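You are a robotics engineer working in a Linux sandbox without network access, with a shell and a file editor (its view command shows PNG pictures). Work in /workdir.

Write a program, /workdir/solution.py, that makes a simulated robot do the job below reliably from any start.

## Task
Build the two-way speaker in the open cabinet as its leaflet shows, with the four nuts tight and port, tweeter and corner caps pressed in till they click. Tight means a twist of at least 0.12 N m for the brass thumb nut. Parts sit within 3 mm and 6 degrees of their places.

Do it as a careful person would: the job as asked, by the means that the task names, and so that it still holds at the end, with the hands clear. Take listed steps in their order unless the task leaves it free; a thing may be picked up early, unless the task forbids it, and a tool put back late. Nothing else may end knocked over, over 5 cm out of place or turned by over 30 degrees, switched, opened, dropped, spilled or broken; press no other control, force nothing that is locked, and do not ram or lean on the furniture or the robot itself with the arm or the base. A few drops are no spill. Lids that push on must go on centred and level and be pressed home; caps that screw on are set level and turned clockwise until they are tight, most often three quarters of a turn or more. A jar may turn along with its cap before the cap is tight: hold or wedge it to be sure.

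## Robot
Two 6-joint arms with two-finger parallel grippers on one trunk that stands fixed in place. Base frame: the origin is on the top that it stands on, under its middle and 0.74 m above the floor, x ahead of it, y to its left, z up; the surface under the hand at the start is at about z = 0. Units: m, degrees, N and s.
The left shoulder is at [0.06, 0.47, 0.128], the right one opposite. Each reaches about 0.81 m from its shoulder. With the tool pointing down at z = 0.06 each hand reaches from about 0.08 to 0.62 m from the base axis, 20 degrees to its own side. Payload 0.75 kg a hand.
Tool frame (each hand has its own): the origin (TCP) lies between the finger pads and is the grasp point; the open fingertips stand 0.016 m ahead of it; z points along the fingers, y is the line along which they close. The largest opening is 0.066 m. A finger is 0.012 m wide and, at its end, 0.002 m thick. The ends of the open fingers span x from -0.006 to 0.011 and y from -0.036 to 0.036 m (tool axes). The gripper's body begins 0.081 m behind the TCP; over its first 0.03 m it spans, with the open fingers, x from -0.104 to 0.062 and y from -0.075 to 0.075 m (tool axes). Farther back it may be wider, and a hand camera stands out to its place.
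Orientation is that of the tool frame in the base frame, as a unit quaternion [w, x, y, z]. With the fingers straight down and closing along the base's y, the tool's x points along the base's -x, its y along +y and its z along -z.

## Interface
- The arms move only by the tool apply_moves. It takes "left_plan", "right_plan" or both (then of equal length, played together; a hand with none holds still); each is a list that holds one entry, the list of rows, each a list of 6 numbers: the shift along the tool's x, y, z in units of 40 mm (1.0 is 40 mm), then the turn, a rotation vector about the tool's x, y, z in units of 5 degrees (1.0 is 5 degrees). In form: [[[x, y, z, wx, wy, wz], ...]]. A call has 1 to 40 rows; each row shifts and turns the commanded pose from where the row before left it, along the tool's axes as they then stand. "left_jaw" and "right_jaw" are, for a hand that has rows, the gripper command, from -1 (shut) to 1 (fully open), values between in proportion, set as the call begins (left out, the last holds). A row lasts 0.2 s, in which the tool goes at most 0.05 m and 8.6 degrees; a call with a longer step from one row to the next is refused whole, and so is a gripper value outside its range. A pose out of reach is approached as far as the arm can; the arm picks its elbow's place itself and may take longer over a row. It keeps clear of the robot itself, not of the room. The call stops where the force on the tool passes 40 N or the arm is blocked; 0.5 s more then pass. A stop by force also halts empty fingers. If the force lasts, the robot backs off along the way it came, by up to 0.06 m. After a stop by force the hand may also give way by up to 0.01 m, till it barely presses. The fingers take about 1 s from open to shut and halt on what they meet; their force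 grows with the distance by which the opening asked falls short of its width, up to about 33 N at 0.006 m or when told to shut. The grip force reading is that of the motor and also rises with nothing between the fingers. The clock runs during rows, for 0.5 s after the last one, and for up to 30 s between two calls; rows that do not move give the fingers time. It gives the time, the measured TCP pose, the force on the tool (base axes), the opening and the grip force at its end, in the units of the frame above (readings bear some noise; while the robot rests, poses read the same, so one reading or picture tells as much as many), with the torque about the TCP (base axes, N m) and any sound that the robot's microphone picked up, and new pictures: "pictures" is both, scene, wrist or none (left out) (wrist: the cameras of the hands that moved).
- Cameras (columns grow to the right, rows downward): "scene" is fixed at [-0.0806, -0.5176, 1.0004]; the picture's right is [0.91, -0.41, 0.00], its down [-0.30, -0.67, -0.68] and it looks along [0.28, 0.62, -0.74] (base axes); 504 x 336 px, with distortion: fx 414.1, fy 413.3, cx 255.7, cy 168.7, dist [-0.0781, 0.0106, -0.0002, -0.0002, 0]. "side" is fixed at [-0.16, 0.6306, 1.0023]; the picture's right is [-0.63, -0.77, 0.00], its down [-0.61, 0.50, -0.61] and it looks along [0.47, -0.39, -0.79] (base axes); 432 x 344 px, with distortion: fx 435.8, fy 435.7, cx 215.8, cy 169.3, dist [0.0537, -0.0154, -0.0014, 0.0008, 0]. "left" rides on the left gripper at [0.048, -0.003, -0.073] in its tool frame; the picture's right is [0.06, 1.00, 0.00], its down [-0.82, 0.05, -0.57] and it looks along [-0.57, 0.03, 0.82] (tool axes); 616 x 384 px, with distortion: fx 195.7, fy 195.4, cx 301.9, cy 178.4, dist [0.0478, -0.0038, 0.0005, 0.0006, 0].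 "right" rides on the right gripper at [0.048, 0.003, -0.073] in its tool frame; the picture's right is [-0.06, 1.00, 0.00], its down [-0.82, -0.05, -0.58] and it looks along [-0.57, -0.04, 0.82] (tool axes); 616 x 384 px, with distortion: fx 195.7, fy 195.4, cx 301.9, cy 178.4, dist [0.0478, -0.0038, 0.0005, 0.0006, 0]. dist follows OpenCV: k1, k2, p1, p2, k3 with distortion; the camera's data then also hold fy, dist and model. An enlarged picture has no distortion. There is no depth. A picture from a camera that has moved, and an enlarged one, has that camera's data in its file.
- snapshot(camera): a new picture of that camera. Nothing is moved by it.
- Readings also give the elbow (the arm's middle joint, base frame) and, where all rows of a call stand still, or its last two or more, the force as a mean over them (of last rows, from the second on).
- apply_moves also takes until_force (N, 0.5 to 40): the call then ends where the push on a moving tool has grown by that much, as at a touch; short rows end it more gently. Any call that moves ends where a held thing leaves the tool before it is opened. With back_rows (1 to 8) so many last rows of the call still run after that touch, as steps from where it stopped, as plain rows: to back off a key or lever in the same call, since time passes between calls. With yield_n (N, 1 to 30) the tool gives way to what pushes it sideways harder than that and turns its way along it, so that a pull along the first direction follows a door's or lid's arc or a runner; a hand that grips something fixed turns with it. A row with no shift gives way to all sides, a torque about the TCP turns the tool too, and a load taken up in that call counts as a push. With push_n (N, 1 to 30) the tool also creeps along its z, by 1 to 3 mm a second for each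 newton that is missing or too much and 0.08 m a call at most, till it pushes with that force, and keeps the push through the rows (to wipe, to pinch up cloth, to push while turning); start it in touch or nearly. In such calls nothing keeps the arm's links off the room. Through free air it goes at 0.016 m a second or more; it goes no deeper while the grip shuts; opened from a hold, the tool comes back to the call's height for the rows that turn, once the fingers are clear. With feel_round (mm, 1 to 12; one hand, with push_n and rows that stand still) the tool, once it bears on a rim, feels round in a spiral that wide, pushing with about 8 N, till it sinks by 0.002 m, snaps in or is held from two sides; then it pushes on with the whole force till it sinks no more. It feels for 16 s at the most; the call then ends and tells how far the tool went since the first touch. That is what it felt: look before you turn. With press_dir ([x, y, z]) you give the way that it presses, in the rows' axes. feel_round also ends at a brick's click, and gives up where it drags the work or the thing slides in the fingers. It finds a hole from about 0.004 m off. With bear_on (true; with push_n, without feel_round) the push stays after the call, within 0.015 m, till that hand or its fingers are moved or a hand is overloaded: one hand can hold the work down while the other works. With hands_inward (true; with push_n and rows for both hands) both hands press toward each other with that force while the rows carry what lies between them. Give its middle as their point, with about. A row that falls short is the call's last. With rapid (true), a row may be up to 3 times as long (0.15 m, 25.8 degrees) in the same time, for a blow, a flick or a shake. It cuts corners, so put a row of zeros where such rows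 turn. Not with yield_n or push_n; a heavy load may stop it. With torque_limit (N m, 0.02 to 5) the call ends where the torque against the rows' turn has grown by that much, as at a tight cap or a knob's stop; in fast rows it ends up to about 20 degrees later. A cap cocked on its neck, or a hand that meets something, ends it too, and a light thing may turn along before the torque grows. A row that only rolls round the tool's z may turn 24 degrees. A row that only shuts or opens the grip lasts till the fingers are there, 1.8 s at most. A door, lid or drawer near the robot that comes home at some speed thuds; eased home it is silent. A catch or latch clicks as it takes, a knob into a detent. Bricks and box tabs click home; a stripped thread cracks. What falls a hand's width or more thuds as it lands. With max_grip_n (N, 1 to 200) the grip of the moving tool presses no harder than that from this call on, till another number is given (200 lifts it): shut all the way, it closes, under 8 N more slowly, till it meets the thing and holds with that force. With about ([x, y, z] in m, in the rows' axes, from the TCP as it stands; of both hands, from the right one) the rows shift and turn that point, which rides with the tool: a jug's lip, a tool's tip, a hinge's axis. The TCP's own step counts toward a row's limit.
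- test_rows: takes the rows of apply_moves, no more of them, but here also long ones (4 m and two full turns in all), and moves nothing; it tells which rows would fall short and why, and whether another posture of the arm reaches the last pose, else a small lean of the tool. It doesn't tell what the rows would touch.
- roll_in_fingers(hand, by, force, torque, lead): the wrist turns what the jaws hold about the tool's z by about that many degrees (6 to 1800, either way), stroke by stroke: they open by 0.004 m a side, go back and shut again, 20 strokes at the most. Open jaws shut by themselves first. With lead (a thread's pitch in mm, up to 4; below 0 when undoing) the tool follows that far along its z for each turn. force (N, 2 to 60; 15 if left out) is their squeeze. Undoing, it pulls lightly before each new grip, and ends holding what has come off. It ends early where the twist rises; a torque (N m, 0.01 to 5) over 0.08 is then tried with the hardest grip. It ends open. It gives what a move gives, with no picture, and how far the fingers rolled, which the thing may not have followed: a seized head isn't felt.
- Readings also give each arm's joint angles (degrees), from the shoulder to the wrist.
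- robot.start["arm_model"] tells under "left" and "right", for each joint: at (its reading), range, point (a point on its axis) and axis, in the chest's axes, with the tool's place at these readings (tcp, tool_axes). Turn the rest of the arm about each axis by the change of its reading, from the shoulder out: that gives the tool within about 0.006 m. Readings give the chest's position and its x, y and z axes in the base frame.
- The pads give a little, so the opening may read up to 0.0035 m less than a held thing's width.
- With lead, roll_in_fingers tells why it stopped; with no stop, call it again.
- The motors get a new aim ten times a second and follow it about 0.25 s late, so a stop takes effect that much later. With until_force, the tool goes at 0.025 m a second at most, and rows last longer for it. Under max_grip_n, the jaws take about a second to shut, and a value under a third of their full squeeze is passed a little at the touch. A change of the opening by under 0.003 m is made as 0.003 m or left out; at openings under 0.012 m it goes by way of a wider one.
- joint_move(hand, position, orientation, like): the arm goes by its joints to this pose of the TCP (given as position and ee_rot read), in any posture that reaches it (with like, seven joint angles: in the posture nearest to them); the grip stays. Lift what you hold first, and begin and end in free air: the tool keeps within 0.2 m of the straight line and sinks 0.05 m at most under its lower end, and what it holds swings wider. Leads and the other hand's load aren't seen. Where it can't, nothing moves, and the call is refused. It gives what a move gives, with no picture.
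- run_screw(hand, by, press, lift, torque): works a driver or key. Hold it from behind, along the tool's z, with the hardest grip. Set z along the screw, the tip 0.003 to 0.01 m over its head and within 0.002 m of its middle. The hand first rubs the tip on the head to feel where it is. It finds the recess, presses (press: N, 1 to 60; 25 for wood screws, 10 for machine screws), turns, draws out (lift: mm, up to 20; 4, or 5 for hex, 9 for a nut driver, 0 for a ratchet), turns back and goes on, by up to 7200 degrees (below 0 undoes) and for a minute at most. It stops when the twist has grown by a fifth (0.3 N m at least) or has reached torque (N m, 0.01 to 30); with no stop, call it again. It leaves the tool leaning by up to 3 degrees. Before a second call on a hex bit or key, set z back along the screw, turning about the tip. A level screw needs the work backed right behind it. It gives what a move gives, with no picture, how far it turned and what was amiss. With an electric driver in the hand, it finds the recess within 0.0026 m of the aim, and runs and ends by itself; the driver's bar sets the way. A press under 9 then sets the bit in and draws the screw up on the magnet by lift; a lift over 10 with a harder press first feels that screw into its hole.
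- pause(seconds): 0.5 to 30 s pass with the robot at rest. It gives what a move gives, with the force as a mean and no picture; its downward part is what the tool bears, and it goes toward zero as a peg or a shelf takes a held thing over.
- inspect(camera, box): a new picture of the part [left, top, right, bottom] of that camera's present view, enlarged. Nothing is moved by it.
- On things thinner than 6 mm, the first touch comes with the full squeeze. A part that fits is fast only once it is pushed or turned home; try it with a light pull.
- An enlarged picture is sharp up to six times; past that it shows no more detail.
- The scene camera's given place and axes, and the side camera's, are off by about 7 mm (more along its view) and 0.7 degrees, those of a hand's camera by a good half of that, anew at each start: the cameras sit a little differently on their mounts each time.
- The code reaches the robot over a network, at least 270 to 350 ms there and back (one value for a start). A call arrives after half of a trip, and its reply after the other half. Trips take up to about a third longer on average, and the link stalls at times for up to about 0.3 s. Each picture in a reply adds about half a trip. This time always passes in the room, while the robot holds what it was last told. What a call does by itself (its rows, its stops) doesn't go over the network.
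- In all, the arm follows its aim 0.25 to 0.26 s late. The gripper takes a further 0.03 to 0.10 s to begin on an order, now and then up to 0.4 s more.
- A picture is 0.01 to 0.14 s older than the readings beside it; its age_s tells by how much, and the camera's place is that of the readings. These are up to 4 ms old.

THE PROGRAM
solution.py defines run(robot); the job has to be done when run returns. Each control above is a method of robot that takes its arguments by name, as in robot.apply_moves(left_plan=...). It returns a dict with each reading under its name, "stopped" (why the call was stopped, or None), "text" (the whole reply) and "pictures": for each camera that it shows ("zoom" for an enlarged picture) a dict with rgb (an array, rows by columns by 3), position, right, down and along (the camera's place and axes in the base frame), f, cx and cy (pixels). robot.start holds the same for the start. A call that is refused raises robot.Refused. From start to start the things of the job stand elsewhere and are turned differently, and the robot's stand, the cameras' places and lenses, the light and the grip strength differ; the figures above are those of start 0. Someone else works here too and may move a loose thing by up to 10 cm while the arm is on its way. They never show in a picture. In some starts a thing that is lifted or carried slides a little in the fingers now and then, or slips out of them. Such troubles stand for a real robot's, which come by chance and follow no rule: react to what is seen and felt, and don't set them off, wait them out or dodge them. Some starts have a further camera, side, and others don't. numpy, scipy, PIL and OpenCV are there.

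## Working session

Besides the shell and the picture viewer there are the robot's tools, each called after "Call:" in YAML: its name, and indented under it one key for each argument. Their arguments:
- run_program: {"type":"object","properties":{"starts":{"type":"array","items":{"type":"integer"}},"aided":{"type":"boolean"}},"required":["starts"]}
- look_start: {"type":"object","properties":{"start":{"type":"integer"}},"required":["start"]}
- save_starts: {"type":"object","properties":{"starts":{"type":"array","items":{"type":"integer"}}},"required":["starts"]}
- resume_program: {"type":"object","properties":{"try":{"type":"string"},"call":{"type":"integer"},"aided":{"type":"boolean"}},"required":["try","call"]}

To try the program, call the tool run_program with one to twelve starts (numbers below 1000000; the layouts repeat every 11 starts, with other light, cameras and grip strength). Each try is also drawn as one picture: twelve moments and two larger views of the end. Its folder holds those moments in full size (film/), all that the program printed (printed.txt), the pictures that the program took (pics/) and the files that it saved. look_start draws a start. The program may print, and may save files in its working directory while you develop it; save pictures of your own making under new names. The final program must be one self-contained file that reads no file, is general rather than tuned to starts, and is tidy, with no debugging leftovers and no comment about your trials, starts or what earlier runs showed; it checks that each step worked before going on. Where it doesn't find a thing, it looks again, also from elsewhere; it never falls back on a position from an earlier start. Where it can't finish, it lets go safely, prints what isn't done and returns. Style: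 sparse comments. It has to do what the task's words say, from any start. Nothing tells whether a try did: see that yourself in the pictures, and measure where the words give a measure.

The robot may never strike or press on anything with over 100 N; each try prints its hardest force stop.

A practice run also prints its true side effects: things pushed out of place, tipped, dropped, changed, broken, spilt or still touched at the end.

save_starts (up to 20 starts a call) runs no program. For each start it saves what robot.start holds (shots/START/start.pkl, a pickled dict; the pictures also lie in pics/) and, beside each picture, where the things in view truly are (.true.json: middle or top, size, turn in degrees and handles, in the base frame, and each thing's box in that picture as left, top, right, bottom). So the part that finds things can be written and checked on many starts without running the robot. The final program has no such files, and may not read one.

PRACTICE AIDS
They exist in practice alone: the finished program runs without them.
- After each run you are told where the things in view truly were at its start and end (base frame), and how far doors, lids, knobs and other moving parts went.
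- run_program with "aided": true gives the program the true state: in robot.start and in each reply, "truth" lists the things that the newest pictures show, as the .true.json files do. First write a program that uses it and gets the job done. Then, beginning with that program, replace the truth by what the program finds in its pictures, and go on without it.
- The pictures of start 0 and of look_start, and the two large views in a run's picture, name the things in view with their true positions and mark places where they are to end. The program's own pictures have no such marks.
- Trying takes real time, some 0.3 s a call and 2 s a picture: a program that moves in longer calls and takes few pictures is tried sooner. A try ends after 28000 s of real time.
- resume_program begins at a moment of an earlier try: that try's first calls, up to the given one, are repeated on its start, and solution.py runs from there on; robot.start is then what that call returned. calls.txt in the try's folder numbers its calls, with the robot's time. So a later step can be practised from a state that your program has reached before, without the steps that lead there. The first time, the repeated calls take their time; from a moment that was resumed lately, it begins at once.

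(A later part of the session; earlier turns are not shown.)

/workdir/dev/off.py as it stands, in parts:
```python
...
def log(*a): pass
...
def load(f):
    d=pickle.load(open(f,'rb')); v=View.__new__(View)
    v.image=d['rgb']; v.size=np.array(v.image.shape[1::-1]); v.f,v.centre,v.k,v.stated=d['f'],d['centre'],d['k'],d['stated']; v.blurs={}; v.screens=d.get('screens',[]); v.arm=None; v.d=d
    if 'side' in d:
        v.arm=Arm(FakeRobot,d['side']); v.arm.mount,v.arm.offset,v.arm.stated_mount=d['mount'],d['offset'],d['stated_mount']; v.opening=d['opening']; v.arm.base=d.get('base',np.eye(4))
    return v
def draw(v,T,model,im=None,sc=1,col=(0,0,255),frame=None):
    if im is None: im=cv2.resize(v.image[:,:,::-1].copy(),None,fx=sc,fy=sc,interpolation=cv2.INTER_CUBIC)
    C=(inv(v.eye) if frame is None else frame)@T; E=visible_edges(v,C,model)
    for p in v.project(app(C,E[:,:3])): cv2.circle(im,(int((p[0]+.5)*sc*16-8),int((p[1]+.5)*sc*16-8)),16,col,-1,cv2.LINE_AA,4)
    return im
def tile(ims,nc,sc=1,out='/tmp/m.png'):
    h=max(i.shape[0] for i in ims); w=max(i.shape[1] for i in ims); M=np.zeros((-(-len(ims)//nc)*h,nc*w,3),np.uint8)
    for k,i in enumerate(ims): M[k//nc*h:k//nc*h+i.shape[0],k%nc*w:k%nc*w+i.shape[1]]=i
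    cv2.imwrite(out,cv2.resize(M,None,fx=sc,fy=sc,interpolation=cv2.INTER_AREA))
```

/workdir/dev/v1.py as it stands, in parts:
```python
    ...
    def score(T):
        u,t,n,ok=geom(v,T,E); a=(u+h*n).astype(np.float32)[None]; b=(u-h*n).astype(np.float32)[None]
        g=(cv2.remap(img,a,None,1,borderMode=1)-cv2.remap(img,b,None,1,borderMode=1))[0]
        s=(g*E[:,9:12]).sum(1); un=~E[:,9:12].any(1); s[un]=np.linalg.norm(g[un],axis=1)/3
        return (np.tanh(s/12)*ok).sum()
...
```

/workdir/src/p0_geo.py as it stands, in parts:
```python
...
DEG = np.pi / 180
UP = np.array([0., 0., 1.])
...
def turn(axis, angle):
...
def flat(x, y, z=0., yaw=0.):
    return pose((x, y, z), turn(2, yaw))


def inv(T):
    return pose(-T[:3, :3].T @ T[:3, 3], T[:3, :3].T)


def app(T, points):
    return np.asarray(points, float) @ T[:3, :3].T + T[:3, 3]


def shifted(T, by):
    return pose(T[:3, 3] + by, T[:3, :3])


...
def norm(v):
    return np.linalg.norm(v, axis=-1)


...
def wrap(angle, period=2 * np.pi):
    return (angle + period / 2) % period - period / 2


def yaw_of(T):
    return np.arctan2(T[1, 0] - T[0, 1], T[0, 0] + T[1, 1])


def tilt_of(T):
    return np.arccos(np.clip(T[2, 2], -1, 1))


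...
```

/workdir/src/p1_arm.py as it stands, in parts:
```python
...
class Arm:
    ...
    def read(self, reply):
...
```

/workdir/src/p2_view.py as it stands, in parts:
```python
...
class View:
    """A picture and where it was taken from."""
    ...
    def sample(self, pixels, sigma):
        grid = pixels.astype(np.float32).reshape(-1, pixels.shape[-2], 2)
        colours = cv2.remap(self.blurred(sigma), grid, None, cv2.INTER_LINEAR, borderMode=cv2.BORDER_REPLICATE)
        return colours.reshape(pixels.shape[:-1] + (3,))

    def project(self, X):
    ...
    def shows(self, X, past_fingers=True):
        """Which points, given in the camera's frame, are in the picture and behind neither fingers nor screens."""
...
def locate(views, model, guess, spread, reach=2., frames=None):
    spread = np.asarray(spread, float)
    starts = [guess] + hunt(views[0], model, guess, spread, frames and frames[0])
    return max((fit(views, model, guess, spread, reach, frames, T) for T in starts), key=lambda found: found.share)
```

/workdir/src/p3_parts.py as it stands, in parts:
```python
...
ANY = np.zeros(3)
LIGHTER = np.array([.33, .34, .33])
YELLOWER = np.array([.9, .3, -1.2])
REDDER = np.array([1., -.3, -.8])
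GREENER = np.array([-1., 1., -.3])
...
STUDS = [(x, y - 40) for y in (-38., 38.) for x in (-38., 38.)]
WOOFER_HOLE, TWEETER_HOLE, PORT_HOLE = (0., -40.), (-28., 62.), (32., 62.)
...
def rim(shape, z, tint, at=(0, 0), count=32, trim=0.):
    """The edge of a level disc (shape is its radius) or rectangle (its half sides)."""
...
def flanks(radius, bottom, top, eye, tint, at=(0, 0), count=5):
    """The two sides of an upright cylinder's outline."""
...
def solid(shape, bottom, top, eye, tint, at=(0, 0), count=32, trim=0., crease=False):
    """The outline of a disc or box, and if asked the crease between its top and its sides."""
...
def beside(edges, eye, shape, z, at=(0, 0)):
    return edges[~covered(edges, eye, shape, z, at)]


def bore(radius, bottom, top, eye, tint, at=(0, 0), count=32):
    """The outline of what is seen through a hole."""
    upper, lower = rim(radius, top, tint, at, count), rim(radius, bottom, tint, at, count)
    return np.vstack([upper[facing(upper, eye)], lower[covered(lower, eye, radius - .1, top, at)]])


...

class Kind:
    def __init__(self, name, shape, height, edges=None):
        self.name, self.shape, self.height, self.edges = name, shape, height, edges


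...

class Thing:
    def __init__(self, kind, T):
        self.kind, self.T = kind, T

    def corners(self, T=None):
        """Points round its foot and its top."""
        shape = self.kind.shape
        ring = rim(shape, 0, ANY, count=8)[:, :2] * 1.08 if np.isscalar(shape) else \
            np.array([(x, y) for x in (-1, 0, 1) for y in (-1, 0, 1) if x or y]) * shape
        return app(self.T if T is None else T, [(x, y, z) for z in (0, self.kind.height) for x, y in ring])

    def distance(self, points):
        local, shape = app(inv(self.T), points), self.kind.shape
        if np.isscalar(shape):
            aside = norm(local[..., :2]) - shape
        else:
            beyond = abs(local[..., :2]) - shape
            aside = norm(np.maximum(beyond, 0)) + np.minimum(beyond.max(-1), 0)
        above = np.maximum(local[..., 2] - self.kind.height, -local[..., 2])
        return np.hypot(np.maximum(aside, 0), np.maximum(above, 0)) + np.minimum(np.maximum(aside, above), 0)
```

View /tmp/m.png

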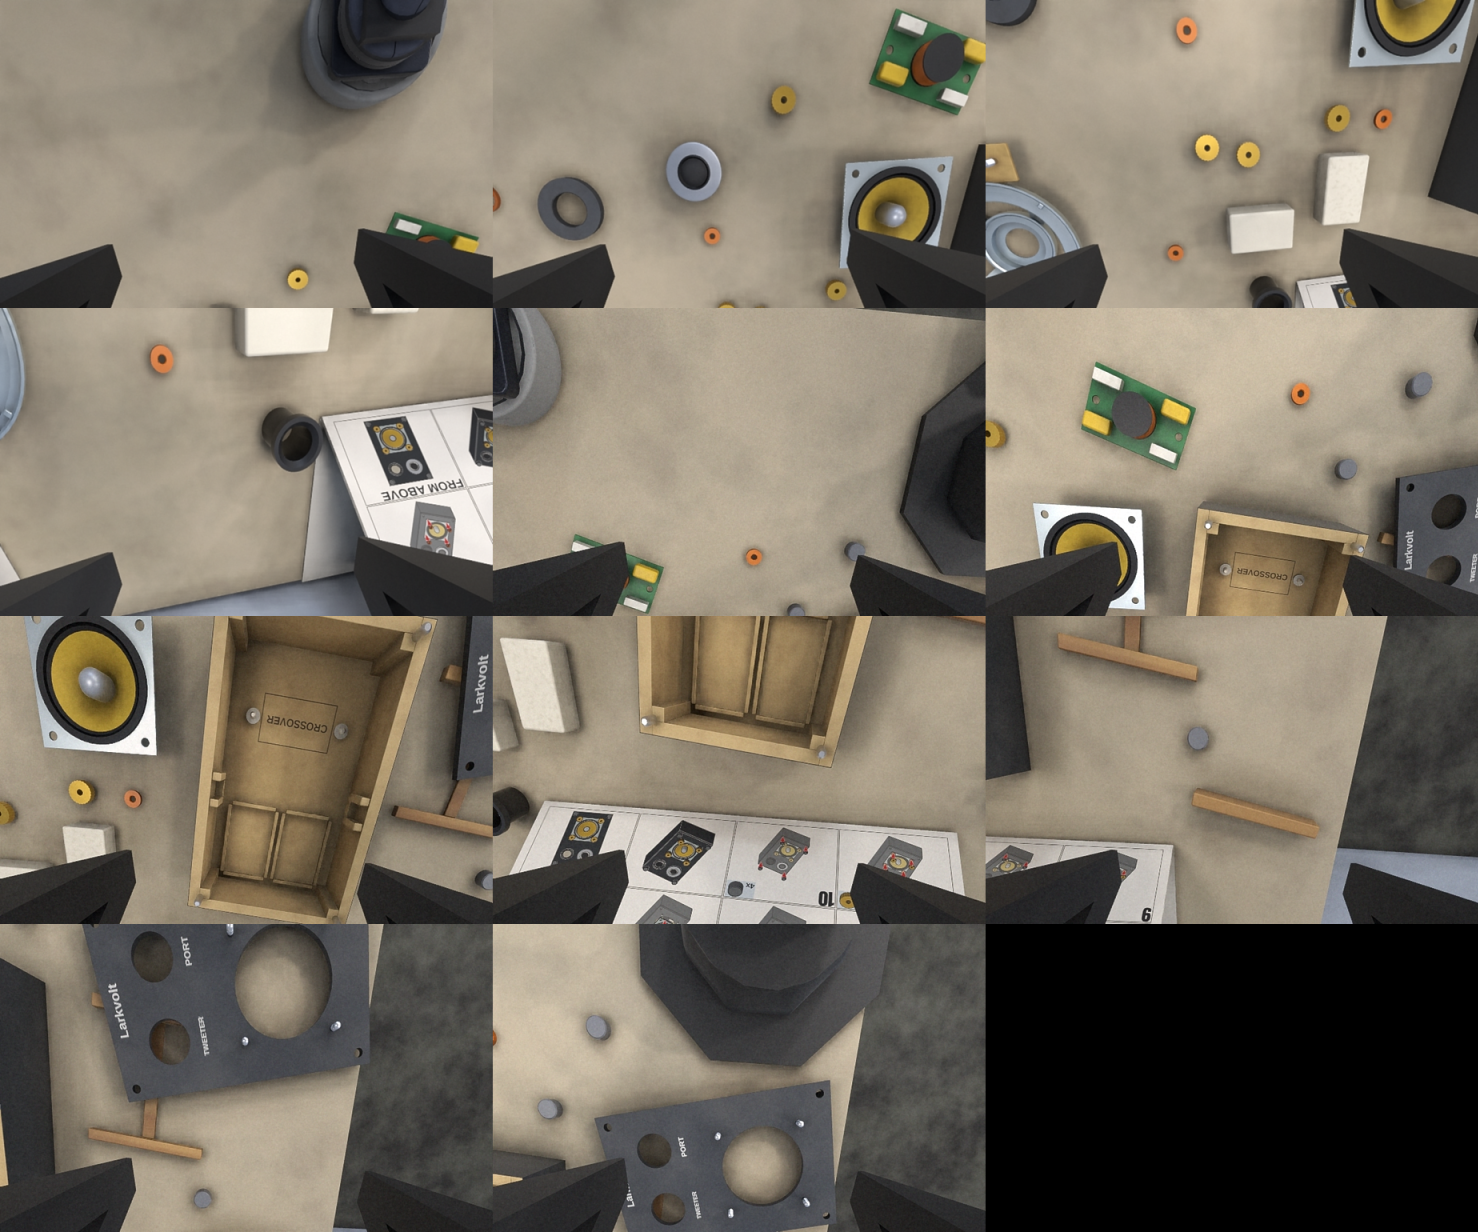

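```bash
cd /workdir && python3 - <<'E'
s=open('src/p3_parts.py').read()
i=s.index('class Kind:'); j=s.index('class Thing:')
new='''def baffle_edges(eye):
    holes = [(40., WOOFER_HOLE, 48), (17.5, TWEETER_HOLE, 24), (16.4, PORT_HOLE, 24)]
    return np.vstack([solid((70., 110.), 0, 8, eye, -LIGHTER, count=72, trim=4)] +
                     [bore(radius, 0, 8, eye, LIGHTER, at, count) for radius, at, count in holes])


def board_edges(eye):
    plate = np.vstack([solid((46., 28.), 0, 1.6, eye, GREENER, count=64, trim=2)] +
                      [bore(3.26, 0, 1.6, eye, -GREENER, (x, 0), 12) for x in (-39, 39)])
    return np.vstack([beside(beside(plate, eye, 18, 24.5), eye, 18, 13), solid(17., 22.65, 24.5, eye, ANY)])


def block_edges(eye):
    return solid((19.84, 31.86), 1.6, 28.5, eye, ANY, count=64, trim=3, crease=True)


def brace_edges(eye):
    return solid((59.9, 5.63), .9, 29.3, eye, REDDER, count=64, trim=2)


def tweeter_edges(eye):
    return np.vstack([solid(24.95, 15.3, 22.4, eye, ANY, crease=True), rim(13.8, 24.8, -LIGHTER)])


def port_edges(eye):
    tube = np.vstack([solid(15.7, 1, 40.3, eye, -LIGHTER), flanks(15.7, 4, 24, eye, -LIGHTER)])
    return np.vstack([solid(20.9, 40.3, 48.3, eye, -LIGHTER), beside(tube, eye, 22, 40.3)])


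def woofer_edges(eye):
    return np.vstack([beside(rim((46.9, 46.9), 45, ANY, count=64, trim=2), eye, 42.5, 49),
                      solid(41.75, 45, 49, eye, -LIGHTER), beside(rim(32.6, 45.2, YELLOWER), eye, 12, 52)] +
                     [rim(3.33, 45, ANY, (x, y + 40), 12) for x, y in STUDS])


def washer_edges(eye):
    return np.vstack([solid(8., 0, 5, eye, REDDER, crease=True), rim(3.3, 5, -LIGHTER, count=12)])


def nut_edges(eye):
    return np.vstack([solid(10.6, 3.2, 12, eye, YELLOWER, crease=True), rim(2.8, 12, -LIGHTER, count=12)])


def cap_edges(eye):
    return solid(9., 0, 12.1, eye, -YELLOWER)


class Kind:
    """shape is a radius or two half sides; it looks the same after a turn by period (0: after any turn)."""

    def __init__(self, name, shape, height, edges=None, period=0.):
        self.name, self.shape, self.height, self.edges, self.period = name, shape, height, edges, period


CABINET = Kind("cabinet", (70, 110), 97, cabinet_edges, 2 * np.pi)
BOARD = Kind("crossover", (46, 28), 25, board_edges, np.pi)
BLOCK = Kind("damping block", (20, 32), 30, block_edges, np.pi)
BRACE = Kind("brace", (60.5, 6), 30, brace_edges, np.pi)
BAFFLE = Kind("baffle", (70, 110), 28, baffle_edges, 2 * np.pi)
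TWEETER = Kind("tweeter", 25., 27, tweeter_edges)
PORT = Kind("port", 21., 48, port_edges)
WOOFER = Kind("woofer", (47, 47), 56, woofer_edges, np.pi / 2)
WASHER = Kind("washer", 8., 5, washer_edges)
NUT = Kind("thumb nut", 10.6, 12, nut_edges)
CAP = Kind("corner cap", 9., 13, cap_edges)


'''
open('src/p3_parts.py','w').write(s[:i]+new+s[j:])
E
cat >> dev/off.py <<'E'
KINDS={'cabinet':CABINET,'board':BOARD,'block':BLOCK,'brace':BRACE,'baffle':BAFFLE,'tweeter':TWEETER,'tube':PORT,'woofer':WOOFER,'washer':WASHER,'nut':NUT,'cap':CAP}
SURVEYS=['/workdir/runs/009_start7']+[f'/workdir/runs/010_start{k}' for k in(0,3,5,6,8,9)]
def truths(tr):
    return [Thing(KINDS[t['name'].split()[-1]],flat(t['centre'][0]*1000,t['centre'][1]*1000,12 if 'baffle' in t['name'] else 0,t['yaw']*DEG)) for t in tr if t['name'].split()[-1] in KINDS]
E
cat > /tmp/a.py <<'E'
exec(open('/workdir/dev/off.py').read())
import collections
ring=lambda r,z,at=(0,0):rim(r,z,ANY,at,12)[:,:3]
patch={'crossover':{'green':np.array([(x,y,1.6) for x in(-8,0,8) for y in(-24,24)]+[(s*42,y,1.6) for s in(-1,1) for y in(-7,7)]),'coil':ring(10.,24.5)},'damping block':{'':ring(12.,30)},'brace':{'':np.array([(x,0,30) for x in range(-50,51,10)])},
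'baffle':{'':np.array([(x,y,8) for x in(-55,55) for y in range(-60,41,20)])},'tweeter':{'ring':ring(20.,22.4),'dome':ring(7.,26)},'port':{'':ring(19.,48)},'woofer':{'cone':ring(26.,40),'surr':ring(38.,49),'steel':np.array([(a*x,b*y,45) for a in(-1,1) for b in(-1,1) for x,y in((43,30),(30,43))])},
'washer':{'':ring(5.6,5)},'thumb nut':{'':ring(6.8,12)},'corner cap':{'':ring(4.,13)},'cabinet':{'rim':np.array([(x,y,80) for x in(-65.5,65.5) for y in range(-80,81,20)]),'floor':ring(30.,8)}}
S=collections.defaultdict(list)
def feat(c):
    l=np.log(c+8); return np.stack([l.mean(-1),l[...,0]-l[...,1],l[...,1]-l[...,2]],-1)
for d in SURVEYS:
    V=[load(f'{d}/s{k}.pkl') for k in range(11) if os.path.exists(f'{d}/s{k}.pkl')]; tr=pickle.load(open(d+'/state.pkl','rb'))['truth']
    tabs={}
    for side in('left','right'):
        px=np.concatenate([feat(v.image[:290:6,::6].reshape(-1,3).astype(float)) for v in V if v.arm.side==side])
        m=np.percentile(px,[60],axis=0)[0]
        for _ in range(8): m=px[norm((px-m)/[.25,.04,.06])<1].mean(0)
        tabs[side]=m
    print(d[-6:],tabs)
    for th in truths(tr):
        for v in V:
            X=app(inv(v.eye),th.corners())
            if not v.shows(X).mean()>.95: continue
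            f=locate([v],th.kind.edges,th.T,[6,6,1,.002,.002,.03 if th.kind.period else 1e-3] if th.kind is not BAFFLE else [6,6,6,.06,.06,.03])
            S[th.kind.name,'share'].append([f.share,f.count,0])
            if f.share<.5: continue
            for k,P in patch[th.kind.name].items():
                S[th.kind.name,k].append(np.median(feat(v.sample(v.project(app(inv(v.eye)@f.T,P))[None],.8)[0]),0)-tabs[v.arm.side])
for k,a in sorted(S.items()): a=np.array(a); print(k,len(a),'min',a.min(0),'med',np.median(a,0),'max',a.max(0))
E
python3 /tmp/a.py
```

```text
start7 {'left': array([5.17, 0.02, 0.12]), 'right': array([5.04, 0.05, 0.14])}
start0 {'left': array([5.16, 0.05, 0.12]), 'right': array([5.15, 0.  , 0.1 ])}
start3 {'left': array([5.07, 0.1 , 0.16]), 'right': array([5.06, 0.08, 0.17])}
start5 {'left': array([5.1 , 0.07, 0.13]), 'right': array([5.05, 0.06, 0.12])}
start6 {'left': array([5.26, 0.06, 0.14]), 'right': array([5.1 , 0.05, 0.12])}
start8 {'left': array([5.04, 0.07, 0.17]), 'right': array([4.94, 0.08, 0.17])}
start9 {'left': array([5.02, 0.05, 0.14]), 'right': array([4.95, 0.03, 0.13])}
('brace', '') 7 min [-0.3   0.13  0.16] med [-0.21  0.16  0.22] max [-0.09  0.17  0.24]
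('brace', 'share') 7 min [ 0.55 35.    0.  ] med [ 0.95 61.    0.  ] max [ 1. 64.  0.]
('corner cap', '') 14 min [-0.35 -0.09 -0.19] med [-0.16 -0.08 -0.18] max [ 0.01 -0.07 -0.15]
('corner cap', 'share') 14 min [ 0.55 21.    0.  ] med [ 0.82 31.    0.  ] max [ 1. 36.  0.]
('crossover', 'coil') 6 min [-0.88 -0.06 -0.14] med [-0.65 -0.05 -0.13] max [-0.29 -0.05 -0.13]
('crossover', 'green') 6 min [-0.7  -0.59  0.09] med [-0.47 -0.47  0.18] max [-0.26 -0.31  0.25]
('crossover', 'share') 6 min [ 0.85 99.    0.  ] med [  0.91 106.     0.  ] max [  0.93 108.     0.  ]
('damping block', '') 16 min [ 0.11 -0.04 -0.08] med [ 0.29 -0.04 -0.06] max [ 0.42 -0.03 -0.05]
('damping block', 'share') 16 min [ 0.69 58.    0.  ] med [ 0.83 74.    0.  ] max [ 1. 96.  0.]
('port', '') 7 min [-0.96 -0.07 -0.16] med [-0.78 -0.06 -0.15] max [-0.71 -0.05 -0.14]
('port', 'share') 9 min [ 0.31 16.    0.  ] med [ 0.66 42.    0.  ] max [ 0.79 55.    0.  ]
('thumb nut', '') 29 min [-0.33 -0.05  0.13] med [-0.19  0.12  0.63] max [0.32 0.13 0.65]
('thumb nut', 'share') 29 min [ 0.65 42.    0.  ] med [ 0.83 54.    0.  ] max [ 0.92 61.    0.  ]
('tweeter', 'dome') 9 min [-0.98 -0.07 -0.17] med [-0.86 -0.07 -0.15] max [-0.8  -0.06 -0.15]
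('tweeter', 'ring') 9 min [-0.1  -0.1  -0.21] med [ 0.06 -0.09 -0.2 ] max [ 0.18 -0.09 -0.18]
('tweeter', 'share') 10 min [ 0.47 37.    0.  ] med [ 0.63 53.5   0.  ] max [ 0.72 61.    0.  ]
('washer', '') 58 min [-0.53  0.27  0.19] med [-0.18  0.4   0.42] max [0.06 0.47 0.61]
('washer', 'share') 58 min [ 0.63 41.    0.  ] med [ 0.82 52.    0.  ] max [ 1. 66.  0.]
('woofer', 'cone') 3 min [-0.37  0.1   0.75] med [-0.34  0.11  0.75] max [-0.31  0.11  0.78]
('woofer', 'share') 3 min [  0.99 174.     0.  ] med [  1. 176.   0.] max [  1. 176.   0.]
('woofer', 'steel') 3 min [ 0.03 -0.11 -0.16] med [ 0.12 -0.11 -0.16] max [ 0.38 -0.06 -0.12]
('woofer', 'surr') 3 min [-0.99 -0.07 -0.16] med [-0.96 -0.06 -0.16] max [-0.91 -0.06 -0.15]
```

```bash
cd /workdir && cat > /tmp/a.py <<'E'
exec(open('/workdir/dev/off.py').read())
def feat(c):
    l=np.log(c+8); return np.stack([l.mean(-1),l[...,0]-l[...,1],l[...,1]-l[...,2]],-1)
import json
for s in range(0,20,2):
    st=pickle.load(open(f'/workdir/shots/{s}/start.pkl','rb')); v=View(st['pictures']['scene'])
    tr=json.load(open(f'/workdir/shots/{s}/pics/000_scene.true.json'))['things']; th={t.kind.name:t for t in truths(tr)}
    G=np.array([(x,y,0) for x in range(100,520,8) for y in range(-200,400,8)],float)
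    px=feat(v.sample(v.project(app(inv(v.eye),G))[None],.8)[0]); m=np.median(px,0)
    P=np.array([(x,y,80) for x in range(-50,51,10) for y in range(-90,91,10)],float)
    f=feat(v.sample(v.project(app(inv(v.eye)@th['cabinet'].T,P))[None],.8)[0])-m
    P=np.array([(x,y,8) for x in(-55,55) for y in range(-60,41,20)],float)
    b=np.median(feat(v.sample(v.project(app(inv(v.eye)@th['baffle'].T,P))[None],.8)[0]),0)-m
    print(s,m,np.percentile(px-m,[15,85],axis=0).ravel(),'cab',np.percentile(f,[10,50,90],axis=0).ravel(),'baf',b)
E
python3 /tmp/a.py
```

```text
0 [ 5.09 -0.04  0.08] [-0.47 -0.04 -0.06  0.09  0.01  0.02] cab [-0.93  0.06  0.09 -0.58  0.1   0.2  -0.22  0.14  0.25] baf [-0.31  0.    0.01]
2 [ 4.72 -0.01  0.14] [-0.86 -0.07 -0.13  0.51  0.02  0.02] cab [-0.37  0.05  0.07 -0.04  0.12  0.22  0.35  0.13  0.24] baf [-0.48 -0.04 -0.1 ]
4 [4.79 0.05 0.15] [-0.58 -0.03 -0.04  0.15  0.07  0.16] cab [-0.77  0.09  0.17 -0.53  0.11  0.21 -0.19  0.14  0.26] baf [-0.47  0.02  0.04]
6 [5.04 0.06 0.11] [-0.6  -0.06 -0.12  0.22  0.04  0.08] cab [-0.54  0.05  0.11 -0.15  0.09  0.19  0.11  0.14  0.24] baf [-0.57 -0.07 -0.15]
8 [4.76 0.07 0.15] [-0.6  -0.02 -0.04  0.19  0.08  0.14] cab [-0.76  0.09  0.16 -0.52  0.12  0.2  -0.24  0.14  0.25] baf [-0.27 -0.08 -0.16]
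10 [5.19 0.05 0.14] [-0.68 -0.02 -0.03  0.09  0.04  0.09] cab [-0.81  0.08  0.16 -0.53  0.12  0.21 -0.19  0.14  0.25] baf [-0.59 -0.06 -0.14]
12 [5.19 0.13 0.21] [-0.56 -0.02 -0.02  0.14  0.07  0.17] cab [-0.7   0.08  0.17 -0.44  0.12  0.21 -0.15  0.14  0.25] baf [-0.57 -0.08 -0.17]
14 [5.08 0.01 0.08] [-0.79 -0.04 -0.06  0.2   0.07  0.16] cab [-0.75  0.11  0.2  -0.52  0.13  0.23 -0.29  0.14  0.24] baf [-0.42  0.01  0.03]
16 [4.9  0.1  0.19] [-0.66 -0.03 -0.05  0.17  0.07  0.16] cab [-0.79  0.07  0.13 -0.52  0.12  0.21 -0.16  0.15  0.25] baf [-0.4  -0.08 -0.16]
18 [4.87 0.07 0.14] [-0.57 -0.04 -0.07  0.18  0.06  0.12] cab [-0.72  0.06  0.12 -0.46  0.11  0.2   0.05  0.14  0.25] baf [ 0.   -0.   -0.03]
```

```bash
cd /workdir && cat > src/p3b_spots.py <<'E'

# ---------------------------------------------------------------- finding things by their colours

# A paint is a range of lightness, red over green and green over blue, all as logarithms relative to the table.
WOOD = (-1.3, .05, .11), (.5, .25, .42)
DARK = (-9, -.2, -.3), (-.45, .02, -.04)
GREY = (-.5, -.17, -.32), (.5, -.03, -.11)
WHITE = (-.02, -.1, -.14), (.8, .02, -.025)
GREEN = (-1.5, -2, -.2), (.3, -.17, .6)
BRASS = (-1, -.12, .33), (.6, .21, 2)
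ORANGE = (-1, .23, .1), (.6, 1, 2)
BEECH = (-.8, .11, .1), (.3, .23, .36)
GLARE = (.2, -.12, .08), (.8, .15, .4)


def outline(shape, at=(0, 0), count=16):
    return rim(shape, 0, ANY, at, count)[:, :2]


HOLES = np.vstack([outline(28., WOOFER_HOLE), outline(8., TWEETER_HOLE, 8), outline(8., PORT_HOLE, 8)])

# A pattern is a list of terms: paints, whether they must be there or not, a height, and points at that height.
PATTERNS = {
    CABINET: [([WOOD], 1, 80, np.r_[outline((62, 102), count=48), outline((35, 70), count=24)]),
              ([WOOD], -1, 80, outline((84, 124), count=48))],
    BOARD: [([GREEN], 1, 2, np.array([(x, y) for x in (-10, 0, 10) for y in (-24, 24)] +
                                     [(x, y) for x in (-42, 42) for y in (-8, 8)])),
            ([GREEN], -1, 2, outline((52, 34), count=32)), ([DARK, GREY], 1, 24, outline(11.))],
    BLOCK: [([WHITE], 1, 30, np.r_[outline((16, 28), count=24), outline((6, 16))]),
            ([WHITE], -1, 30, outline((29, 41), count=32))],
    BRACE: [([BEECH], 1, 30, outline((55, 2), count=48)), ([BEECH], -1, 30, outline((68, 24), count=48))],
    BAFFLE: [([DARK], 1, 20, np.r_[outline((60, 98), count=48), outline(48., WOOFER_HOLE)]), ([DARK], -1, 20, HOLES),
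             ([DARK], -1, 20, outline((84, 124), count=48))],
    TWEETER: [([GREY], 1, 22, outline(20.)), ([DARK], 1, 25, outline(8.)), ([GREY], -1, 22, outline(33.))],
    PORT: [([DARK], 1, 48, np.r_[outline(18.), outline(13.)]), ([DARK], -1, 48, outline(27.))],
    WOOFER: [([BRASS], 1, 42, outline(26.)), ([DARK], 1, 49, outline(38.)),
             ([GREY], 1, 45, np.array([(a * x, b * y) for a in (-1, 1) for b in (-1, 1) for x, y in ((43, 30), (30, 43))]))],
    WASHER: [([ORANGE], 1, 5, outline(5.6)), ([ORANGE], -1, 5, outline(12.5))],
    NUT: [([BRASS, GLARE], 1, 12, outline(7.)), ([BRASS, GLARE], -1, 12, outline(17.))],
    CAP: [([GREY], 1, 13, np.r_[outline(6.), outline(2.5, count=4)]), ([GREY, DARK], -1, 13, outline(16.))],
}
WORKSPACE = (-20, -230), (730, 680)


def shades(colours):
    r, g, b = np.moveaxis(np.log(colours + 8), -1, 0)
    return np.stack([(r + g + b) / 3, r - g, g - b], -1)


def table_shade(views):
    """The most common colour of the bench in these pictures."""
    grid = np.array([[(x, y, 0.) for x in range(60, 540, 6) for y in range(-200, 420, 6)]])
    seen = []
    for view in views:
        X = app(inv(view.eye), grid)
        seen.append(shades(view.sample(view.project(X), .8))[view.shows(X)])
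    seen = np.concatenate(seen)
    scaled = seen[::len(seen) // 1500 + 1] / [.22, .025, .035]
    near = norm(scaled[:, None] - scaled) < 1
    lit = scaled[:, 0] > np.median(scaled[:, 0]) - .5
    return scaled[near[(near.sum(1) * lit).argmax()]].mean(0) * [.22, .025, .035]


def spots(view, table, kind, area=WORKSPACE, lift=0., most=8):
    """Where the kind's pattern shows in a picture: scores up to 1 and poses, the best first."""
    step = 2 if np.max(kind.shape) < 65 else 4
    margin = np.max(kind.shape) + 24
    xs, ys = (np.arange(low - margin, high + margin, step) for low, high in zip(*area))
    grid, layers = np.stack(np.meshgrid(xs, ys, [0.], indexing="ij"), -1)[:, :, 0], []
    for paints, sign, z, _ in PATTERNS[kind]:
        X = app(inv(view.eye), grid + UP * (z + lift))
        shade = shades(view.sample(view.project(X), .8)) - table
        inside = [(np.minimum(shade - low, high - shade) / (.1, .02, .025)).min(-1) for low, high in paints]
        layers.append((sign * np.clip(np.max(inside, 0), -1, 1) * view.shows(X)).astype(np.float32))
    yaws = np.arange(0, kind.period, min(6 / np.max(kind.shape), .2) * step / 2) if kind.period else [0.]
    scores = []
    for yaw in yaws:
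        terms = []
        for layer, (_, _, _, points) in zip(layers, PATTERNS[kind]):
            cells = np.rint(points @ turn(2, yaw)[:2, :2].T / step).astype(int)
            reach = abs(cells).max()
            kernel = np.zeros((2 * reach + 1,) * 2, np.float32)
            np.add.at(kernel, tuple((cells + reach).T), 1 / len(cells))
            terms.append(cv2.filter2D(layer, -1, kernel, borderType=cv2.BORDER_CONSTANT))
        scores.append((np.mean(terms, 0) + np.min(terms, 0)) / 2)
    best = np.max(scores, 0) * ((grid[..., :2] > area[0]) & (grid[..., :2] < area[1])).all(-1)
    found = []
    while len(found) < most and best.max() > .2:
        i, j = np.unravel_index(best.argmax(), best.shape)
        near = norm(grid - grid[i, j]) < 1.5 * np.min(kind.shape) + 8
        x, y, _ = grid[near & (best > best[i, j] - .04)].mean(0)
        found.append((best[i, j], flat(x, y, lift, yaws[np.argmax([score[i, j] for score in scores])])))
        best[near] = 0
    return found
E
cat > /tmp/a.py <<'E'
exec(open('/workdir/dev/off.py').read())
import json
for s in range(20):
    st=pickle.load(open(f'/workdir/shots/{s}/start.pkl','rb'))
    tr=json.load(open(f'/workdir/shots/{s}/pics/000_scene.true.json'))['things']; c=[t for t in truths(tr) if t.kind is CABINET][0]
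    out=[]
    for cam in('scene','side'):
        if cam not in st['pictures']: continue
        v=View(st['pictures'][cam]); tb=table_shade([v]); f=spots(v,tb,CABINET,most=2)
        out+=[cam]+[f'{sc:.2f} {(T-c.T)[:2,3].round(0)} {wrap(yaw_of(T)-yaw_of(c.T),np.pi)/DEG:.0f}' for sc,T in f]
    print(s,*out)
E
time python3 /tmp/a.py
```

```text
0 scene 0.87 [-2. 26.] 1 side
1 scene 0.77 [-8. 12.] 1 side 0.68 [-8. -2.] 1
2 scene 0.44 [-20. -22.] 4 side 0.57 [2. 4.] -1
3 scene 0.34 [ 1. -0.] -1 side 0.78 [  7. -14.] 5
4 scene 0.85 [18.  5.] -1 side
5 scene 0.72 [ 5. 17.] -2 side 0.21 [ 33. -29.] -90
6 scene 0.55 [ 17. -12.] -1 side 0.45 [  9. -11.] -1
7 scene 0.85 [ -1. -22.] -2 side 0.82 [-3.  0.] -2
8 scene 0.79 [-2. -4.] 2 side 0.33 [0. 2.] 2
9 scene 0.72 [ 13. -13.] -0 side
10 scene 0.88 [12. 10.] 2 side 0.82 [-6.  2.] 1
11 scene 0.66 [ 4. 18.] -0 side 0.93 [  4. -10.] -0
12 scene 0.82 [10. 10.] 1 side 0.58 [10. 16.] 2
13 scene 0.81 [2. 2.] -1 side 0.77 [ -5. -11.] -1
14 scene 0.63 [-10.  -4.] -1 side
15 scene 0.41 [ 18. -10.] -1 side 0.49 [13. 13.] -1
16 scene 0.85 [-8. 16.] 3 side 0.75 [ 1. -3.] -2
17 scene 0.63 [-7.  1.] -1 side 0.40 [5. 1.] -1
18 scene 0.69 [-17. -16.] 3 side 0.64 [12.  7.] 3
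19 scene 0.78 [ 4. -4.] 2 side 0.60 [3. 6.] 2
real	0m19.085s
user	0m18.583s
sys	0m0.656s
```

```bash
cd /workdir && cat > /tmp/a.py <<'E'
exec(open('/workdir/dev/off.py').read())
NEED={BOARD:1,BLOCK:2,BRACE:1,BAFFLE:1,TWEETER:1,PORT:1,WOOFER:1,WASHER:4,NUT:4,CAP:4}
for d in SURVEYS:
    V=[load(f'{d}/s{k}.pkl') for k in range(11) if os.path.exists(f'{d}/s{k}.pkl')]; tr=truths(pickle.load(open(d+'/state.pkl','rb'))['truth'])
    tabs={s:table_shade([v for v in V if v.arm.side==s]) for s in('left','right')}
    t0=time.time(); print(d[-6:],tabs['left'],tabs['right'])
    for kind,n in NEED.items():
        C=sorted([(sc,T,v) for v in V for sc,T in spots(v,tabs[v.arm.side],kind)],key=lambda c:-c[0]); out=[]
        K=[]
        for sc,T,v in C:
            if any(norm(T[:2,3]-U[:2,3])<1.5*np.min(kind.shape)+8 for U in K): continue
            K.append(T)
            if len(K)>n+2: break
            f=locate([v],kind.edges,T if kind is not BAFFLE else shifted(T,UP*12),[3,3,.5,.002,.002,.1 if kind.period else 1e-3] if kind is not BAFFLE else [6,6,4,.06,.06,.08])
            ok=any(t.kind is kind and norm(t.T[:2,3]-T[:2,3])<15 for t in tr)
            out.append(('| ' if len(K)==n+1 else '')+f'{sc:.2f}/{f.share:.2f}'+('*' if ok else f'({T[0,3]:.0f},{T[1,3]:.0f})'))
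        print('  ',kind.name,*out)
    print(round(time.time()-t0))
E
time python3 /tmp/a.py
```

```text
start7 [5.14 0.02 0.12] [5.06 0.05 0.14]
   crossover 1.00/0.94*
   damping block 1.00/0.73* 0.99/0.69* | 0.71/0.35(554,102) 0.69/0.35(564,12)
   brace 1.00/0.95* | 0.73/0.77(430,502) 0.62/0.45(434,200)
   baffle 0.53/0.29* | 0.27/0.19(446,353) 0.26/0.21(692,97)
   tweeter 1.00/0.64* | 0.20/0.26(15,19)
   port 0.67/0.53* | 0.65/0.17(572,50) 0.52/0.16(422,419)
   woofer 1.00/0.99*
   washer 1.00/0.82* 1.00/0.63* 1.00/0.79* 1.00/0.64*
   thumb nut 1.00/0.82(169,-169) 1.00/0.78* 1.00/0.88* 1.00/0.78(467,185) | 0.81/0.25(133,247) 0.80/0.20(559,29)
   corner cap 1.00/0.32(244,54) 1.00/0.55* 1.00/0.34(242,22) 1.00/0.76(504,358) | 1.00/0.66(474,420) 1.00/0.63(359,512)
43
start0 [5.15 0.05 0.13] [5.17 0.01 0.1 ]
   crossover 1.00/0.91*
   damping block 0.99/1.00* 0.99/0.77* | 0.73/0.33(562,96) 0.66/0.25(548,199)
   brace 0.90/1.00* | 0.80/0.45(248,458) 0.70/0.81(455,627)
   baffle 0.76/0.57* | 0.30/0.13(329,615) 0.26/0.13(258,468)
   tweeter 1.00/0.61* | 0.36/0.10(405,553) 0.21/0.28(5,15)
   port 0.82/0.71* | 0.58/0.19(479,461) 0.56/0.17(479,549)
   woofer 0.74/1.00*
   washer 1.00/0.79* 1.00/0.93* 1.00/0.91* 1.00/0.91* | 0.33/0.36(395,-204)
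   thumb nut 1.00/0.88* 1.00/0.92(272,108) 1.00/0.76* 1.00/0.91(466,41) | 0.99/0.24(561,135) 0.91/0.22(55,116)
   corner cap 1.00/0.68(142,308) 1.00/0.31(368,146) 1.00/0.82* 1.00/0.72(216,478) | 1.00/0.84(230,284) 0.58/0.16(503,-201)
40
start3 [5.06 0.11 0.16] [5.07 0.08 0.17]
   crossover 1.00/0.91*
   damping block 1.00/0.79* 0.82/1.00* | 0.69/0.38(555,25) 0.63/0.24(562,92)
   brace 1.00/1.00* | 0.76/0.47(505,169) 0.75/0.83(558,523)
   baffle 0.67/0.40* | 0.28/0.15(510,352) 0.25/0.22(658,-37)
   tweeter 1.00/0.66* | 0.23/0.23(-4,15)
   port 0.82/0.60* | 0.65/0.20(555,353) 0.60/0.27(570,141)
   woofer 0.71/1.00*
   washer 1.00/0.95* 1.00/0.90* 1.00/0.92* 1.00/0.88*
   thumb nut 1.00/0.69(228,69) 1.00/0.75* 1.00/0.80* 1.00/0.25(171,329) | 0.93/0.28(211,389) 0.81/0.42(552,41)
   corner cap 1.00/0.34(338,29) 1.00/0.68(150,168) 1.00/0.79(298,532) 1.00/1.00(323,482) | 1.00/1.00* 0.97/0.32(339,-10)
39
start5 [5.1  0.07 0.13] [5.05 0.07 0.12]
   crossover 1.00/0.91*
   damping block 1.00/0.93* 0.92/1.00* | 0.73/0.34(581,1) 0.70/0.40(570,91)
   brace 1.00/0.95* | 0.77/0.45(394,367) 0.72/0.77(505,457)
   baffle 0.53/0.35* | 0.29/0.16(156,413) 0.25/0.18(335,320)
   tweeter 1.00/0.54* | 0.24/0.33(4,18) 0.21/0.24(686,23)
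   port 0.85/0.67* | 0.64/0.26(595,119) 0.56/0.17(594,44)
   woofer 0.81/0.98*
   washer 1.00/0.88* 1.00/0.65* 1.00/0.82* 1.00/0.94* | 0.24/0.20(182,74)
   thumb nut 1.00/0.76(209,-53) 1.00/0.79* 1.00/0.83(411,-117) 1.00/0.80* | 0.91/0.26(197,44) 0.91/0.25(183,114)
   corner cap 1.00/0.82(222,274) 1.00/0.32(306,27) 1.00/0.94(451,420) 1.00/0.89* | 0.77/0.37(318,61) 0.37/0.37(603,233)
39
start6 [5.25 0.06 0.14] [5.13 0.05 0.12]
   crossover 1.00/0.90*
   damping block 1.00/1.00* 1.00/0.88* | 0.74/0.38(585,-2) 0.71/0.39(576,87)
   brace 1.00/0.50* | 0.74/0.51(313,255) 0.74/0.28(466,176)
   baffle 0.54/0.35* | 0.29/0.16(708,19) 0.27/0.07(178,447)
   tweeter 1.00/0.69* | 0.33/0.16(352,356) 0.31/0.25(410,17)
   port 0.71/0.71* | 0.71/0.17(593,37) 0.65/0.18(593,111)
   woofer 1.00/0.99*
   washer 1.00/0.95* 1.00/0.74* 1.00/0.97* 1.00/0.94* | 0.38/0.20(61,114)
   thumb nut 1.00/1.00(259,-88) 1.00/0.82* 1.00/0.96(200,158) 0.91/0.38(581,13) | 0.88/0.32(639,303) 0.83/0.20(31,141)
   corner cap 1.00/0.34(385,33) 1.00/0.82(194,252) 1.00/0.32(387,-9) 1.00/0.63* | 1.00/0.68(444,382) 1.00/0.71(326,510)
41
start8 [5.   0.07 0.17] [4.95 0.08 0.17]
   crossover 1.00/0.91*
   damping block 1.00/0.88* 1.00/0.98* | 0.68/0.36(574,35) 0.64/0.56(562,124)
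   brace 1.00/0.95* | 0.82/0.42(267,374) 0.71/0.73(88,237)
   baffle 0.74/0.36* | 0.24/0.13(273,322) 0.24/0.10(442,541)
   tweeter 1.00/0.60* | 0.33/0.11(316,426) 0.31/0.12(371,487)
   port 0.83/0.64* | 0.59/0.26(590,154) 0.52/0.25(303,490)
   woofer 0.91/1.00*
   washer 1.00/0.90* 1.00/0.73* 1.00/0.80* 1.00/0.67* | 0.22/0.23(354,-164)
   thumb nut 1.00/0.74* 1.00/0.78(414,-63) 1.00/0.91(618,-87) 1.00/0.73* | 0.91/0.18(331,-188) 0.91/0.22(395,-150)
   corner cap 1.00/0.37(359,46) 1.00/0.66(146,230) 1.00/0.82(524,497) 1.00/0.82* | 1.00/0.89(179,297) 1.00/0.34(360,9)
42
start9 [5.03 0.05 0.14] [4.98 0.03 0.13]
   crossover 1.00/0.92*
   damping block 1.00/0.60* 0.93/0.94* | 0.70/0.36(570,34) 0.66/0.42(580,402)
   brace 0.97/0.73* | 0.72/0.63(427,501) 0.71/0.56(390,502)
   baffle 0.68/0.64* | 0.28/0.25(664,-10) 0.24/0.14(247,338)
   tweeter 1.00/0.73* | 0.24/0.25(22,8) 0.24/0.31(359,16)
   port 0.78/0.60* | 0.69/0.27(587,151) 0.60/0.18(477,418)
   woofer 0.93/1.00*
   washer 1.00/0.83* 1.00/0.89* 1.00/0.90* 1.00/0.76* | 0.43/0.18(179,117)
   thumb nut 1.00/0.78(110,-98) 1.00/0.65* 1.00/0.23(151,93) 1.00/0.67* | 1.00/0.75(440,-95) 0.91/0.20(193,152)
   corner cap 1.00/0.61* 1.00/0.37(328,13) 1.00/0.61(510,252) 1.00/0.97(370,462) | 1.00/0.68(201,374) 0.77/0.38(326,54)
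42
real	4m46.805s
user	4m46.836s
sys	0m1.864s
```

```bash
cd /workdir && python3 - <<'E'
s=open('src/p3b_spots.py').read()
old=s[s.index("    xs, ys = (np.arange(low"):s.index("    for paints, sign, z, _ in PATTERNS[kind]:")]
new='''    low, high = np.array(area[0]) - margin, np.array(area[1]) + margin
    coarse = lattice(low, high, 20)
    coarse = coarse[view.shows(app(inv(view.eye), coarse + UP * lift))]
    if len(coarse) < 2:
        return []
    grid, layers = lattice(np.maximum(coarse.min(0)[:2] - 20, low), np.minimum(coarse.max(0)[:2] + 20, high), step), []
'''
s=s.replace(old,new)
s=s.replace('''def table_shade(views):''','''def lattice(low, high, step):
    xs, ys = (np.arange(a, b, step, dtype=np.float32) for a, b in zip(low, high))
    return np.stack(np.meshgrid(xs, ys, np.float32(0), indexing="ij"), -1)[:, :, 0]


def table_shade(views):''')
s=s.replace('''np.array([[(x, y, 0.) for x in range(60, 540, 6) for y in range(-200, 420, 6)]])''','lattice((60, -200), (540, 420), 6)')
open('src/p3b_spots.py','w').write(s)
E
cat > /tmp/a.py <<'E'
exec(open('/workdir/dev/off.py').read())
ims=[]
for d in SURVEYS[:6]:
    V=[load(f'{d}/s{k}.pkl') for k in range(4,11) if os.path.exists(f'{d}/s{k}.pkl')]; tr=[t for t in pickle.load(open(d+'/state.pkl','rb'))['truth'] if 'baffle' in t['name']][0]
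    tab=table_shade(V); t0=time.time()
    sc,T,v=max([(sc,T,v) for v in V for sc,T in spots(v,tab,BAFFLE)],key=lambda c:c[0])
    f=locate([v],baffle_edges,shifted(T,UP*12),[6,6,4,.06,.06,.08])
    print(round(time.time()-t0,1),sc,f.share,f.T[:3,3],yaw_of(f.T)/DEG,tilt_of(f.T)/DEG,tr['centre'],tr['yaw'],tr['tilt'],tr['foot_top_z'])
    ims.append(draw(v,f.T,baffle_edges))
tile(ims,3,.8)
E
python3 /tmp/a.py
```

```text
1.1 0.53241843 0.2894736842105263 [330.14 374.61  10.99] -87.15077235651779 2.4894561300737346 [0.336, 0.366, 0.026] -94.0 0 [0.012, 0.04]
1.1 0.7637688 0.5734265734265734 [387.94 513.83   8.17] -92.22278260252732 5.479140335836127 [0.395, 0.513, 0.022] -92.0 6 [0.0, 0.044]
1.1 0.66847116 0.39655172413793105 [393.86 353.48   9.68] -89.74621721484625 5.289592841428009 [0.405, 0.351, 0.026] -89.0 0 [0.012, 0.04]
1.1 0.52992237 0.34782608695652173 [266.64 441.91   8.25] -172.63058524895985 1.573944790161961 [0.264, 0.445, 0.026] -168.0 1 [0.011, 0.041]
1.1 0.5381075 0.3482142857142857 [266.83 364.63   4.65] -89.30798336431164 2.650424252901445 [0.268, 0.355, 0.026] -89.0 0 [0.012, 0.04]
1.1 0.7386991 0.3670886075949367 [363.06 411.81  13.38] -5.434643735689086 1.1625757775344836 [0.361, 0.401, 0.025] -6.0 6 [0.004, 0.046]
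```

View /tmp/m.png

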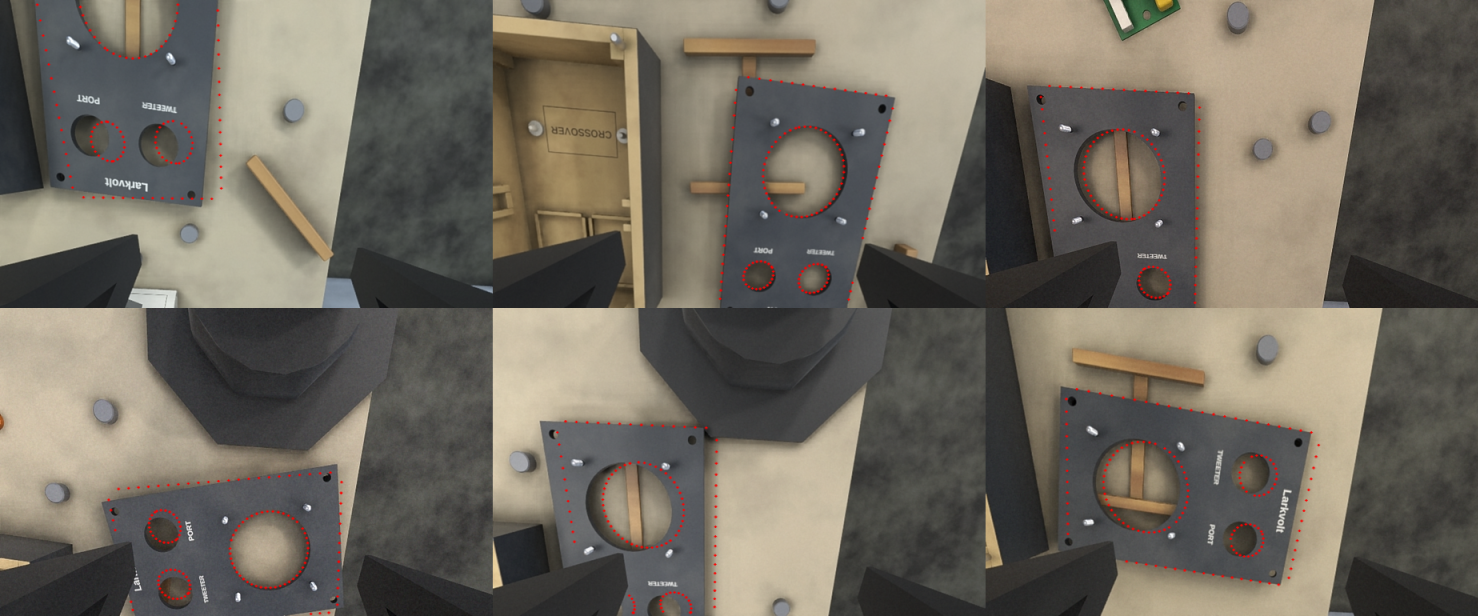

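```bash
cd /workdir && python3 - <<'E'
s=open('src/p3b_spots.py').read()
s=s.replace("np.r_[outline((60, 98), count=48), outline(48., WOOFER_HOLE)]), ([DARK], -1, 20, HOLES),\n             ([DARK], -1, 20, outline((84, 124), count=48))]","np.r_[outline((65, 105), count=48), outline(46., WOOFER_HOLE)]), ([DARK], -1, 20, HOLES),\n             ([DARK], -1, 20, outline((78, 118), count=48))]")
s=s.replace("outline(28., WOOFER_HOLE)","outline(33., WOOFER_HOLE)").replace("outline(8., TWEETER_HOLE, 8), outline(8., PORT_HOLE, 8)","outline(10., TWEETER_HOLE, 8), outline(10., PORT_HOLE, 8)")
open('src/p3b_spots.py','w').write(s)
s=open('src/p3_parts.py').read()
s=s.replace("solid((70., 110.), 0, 8, eye, -LIGHTER, count=72, trim=4)","solid((70., 110.), 0, 8, eye, -YELLOWER, count=72, trim=4)").replace("bore(radius, 0, 8, eye, LIGHTER, at, count)","bore(radius, 0, 8, eye, YELLOWER, at, count)")
open('src/p3_parts.py','w').write(s)
E
sed -i 's/\[6,6,4,.06,.06,.08\])/[8,8,4,.06,.06,.08],4)/; s/print(round(time.time()-t0,1),sc,/print(round(time.time()-t0,1),sc,T[:2,3],round(yaw_of(T)\/DEG),/' /tmp/a.py; python3 /tmp/a.py
```

```text
1.1 0.53853357 [331.33 369.33] -91 0.9734513274336283 [330.42 369.29  11.09] -94.11613724297277 0.5823953917148859 [0.336, 0.366, 0.026] -94.0 0 [0.012, 0.04]
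1.1 0.7406651 [388. 512.] -91 0.9655172413793104 [388.06 514.51   8.33] -92.27749814890768 6.789282112526344 [0.395, 0.513, 0.022] -92.0 6 [0.0, 0.044]
1.1 0.6331656 [396. 352.] -91 0.9487179487179487 [395.52 351.58  13.28] -88.78130273783947 0.5993500542068169 [0.405, 0.351, 0.026] -89.0 0 [0.012, 0.04]
1.1 0.52403224 [268.4 440.8] -166 0.9640287769784173 [268.1  442.35  14.53] -168.2471649942292 0.30177473334590066 [0.264, 0.445, 0.026] -168.0 1 [0.011, 0.041]
1.2 0.54884946 [267.33 353.33] -91 0.941747572815534 [267.99 354.06  13.11] -88.96890165665232 0.4415188910201691 [0.268, 0.355, 0.026] -89.0 0 [0.012, 0.04]
1.1 0.7121602 [364. 404.] -4 0.9683544303797469 [361.81 404.15  12.73] -5.456200486625162 5.925545412541617 [0.361, 0.401, 0.025] -6.0 6 [0.004, 0.046]
```

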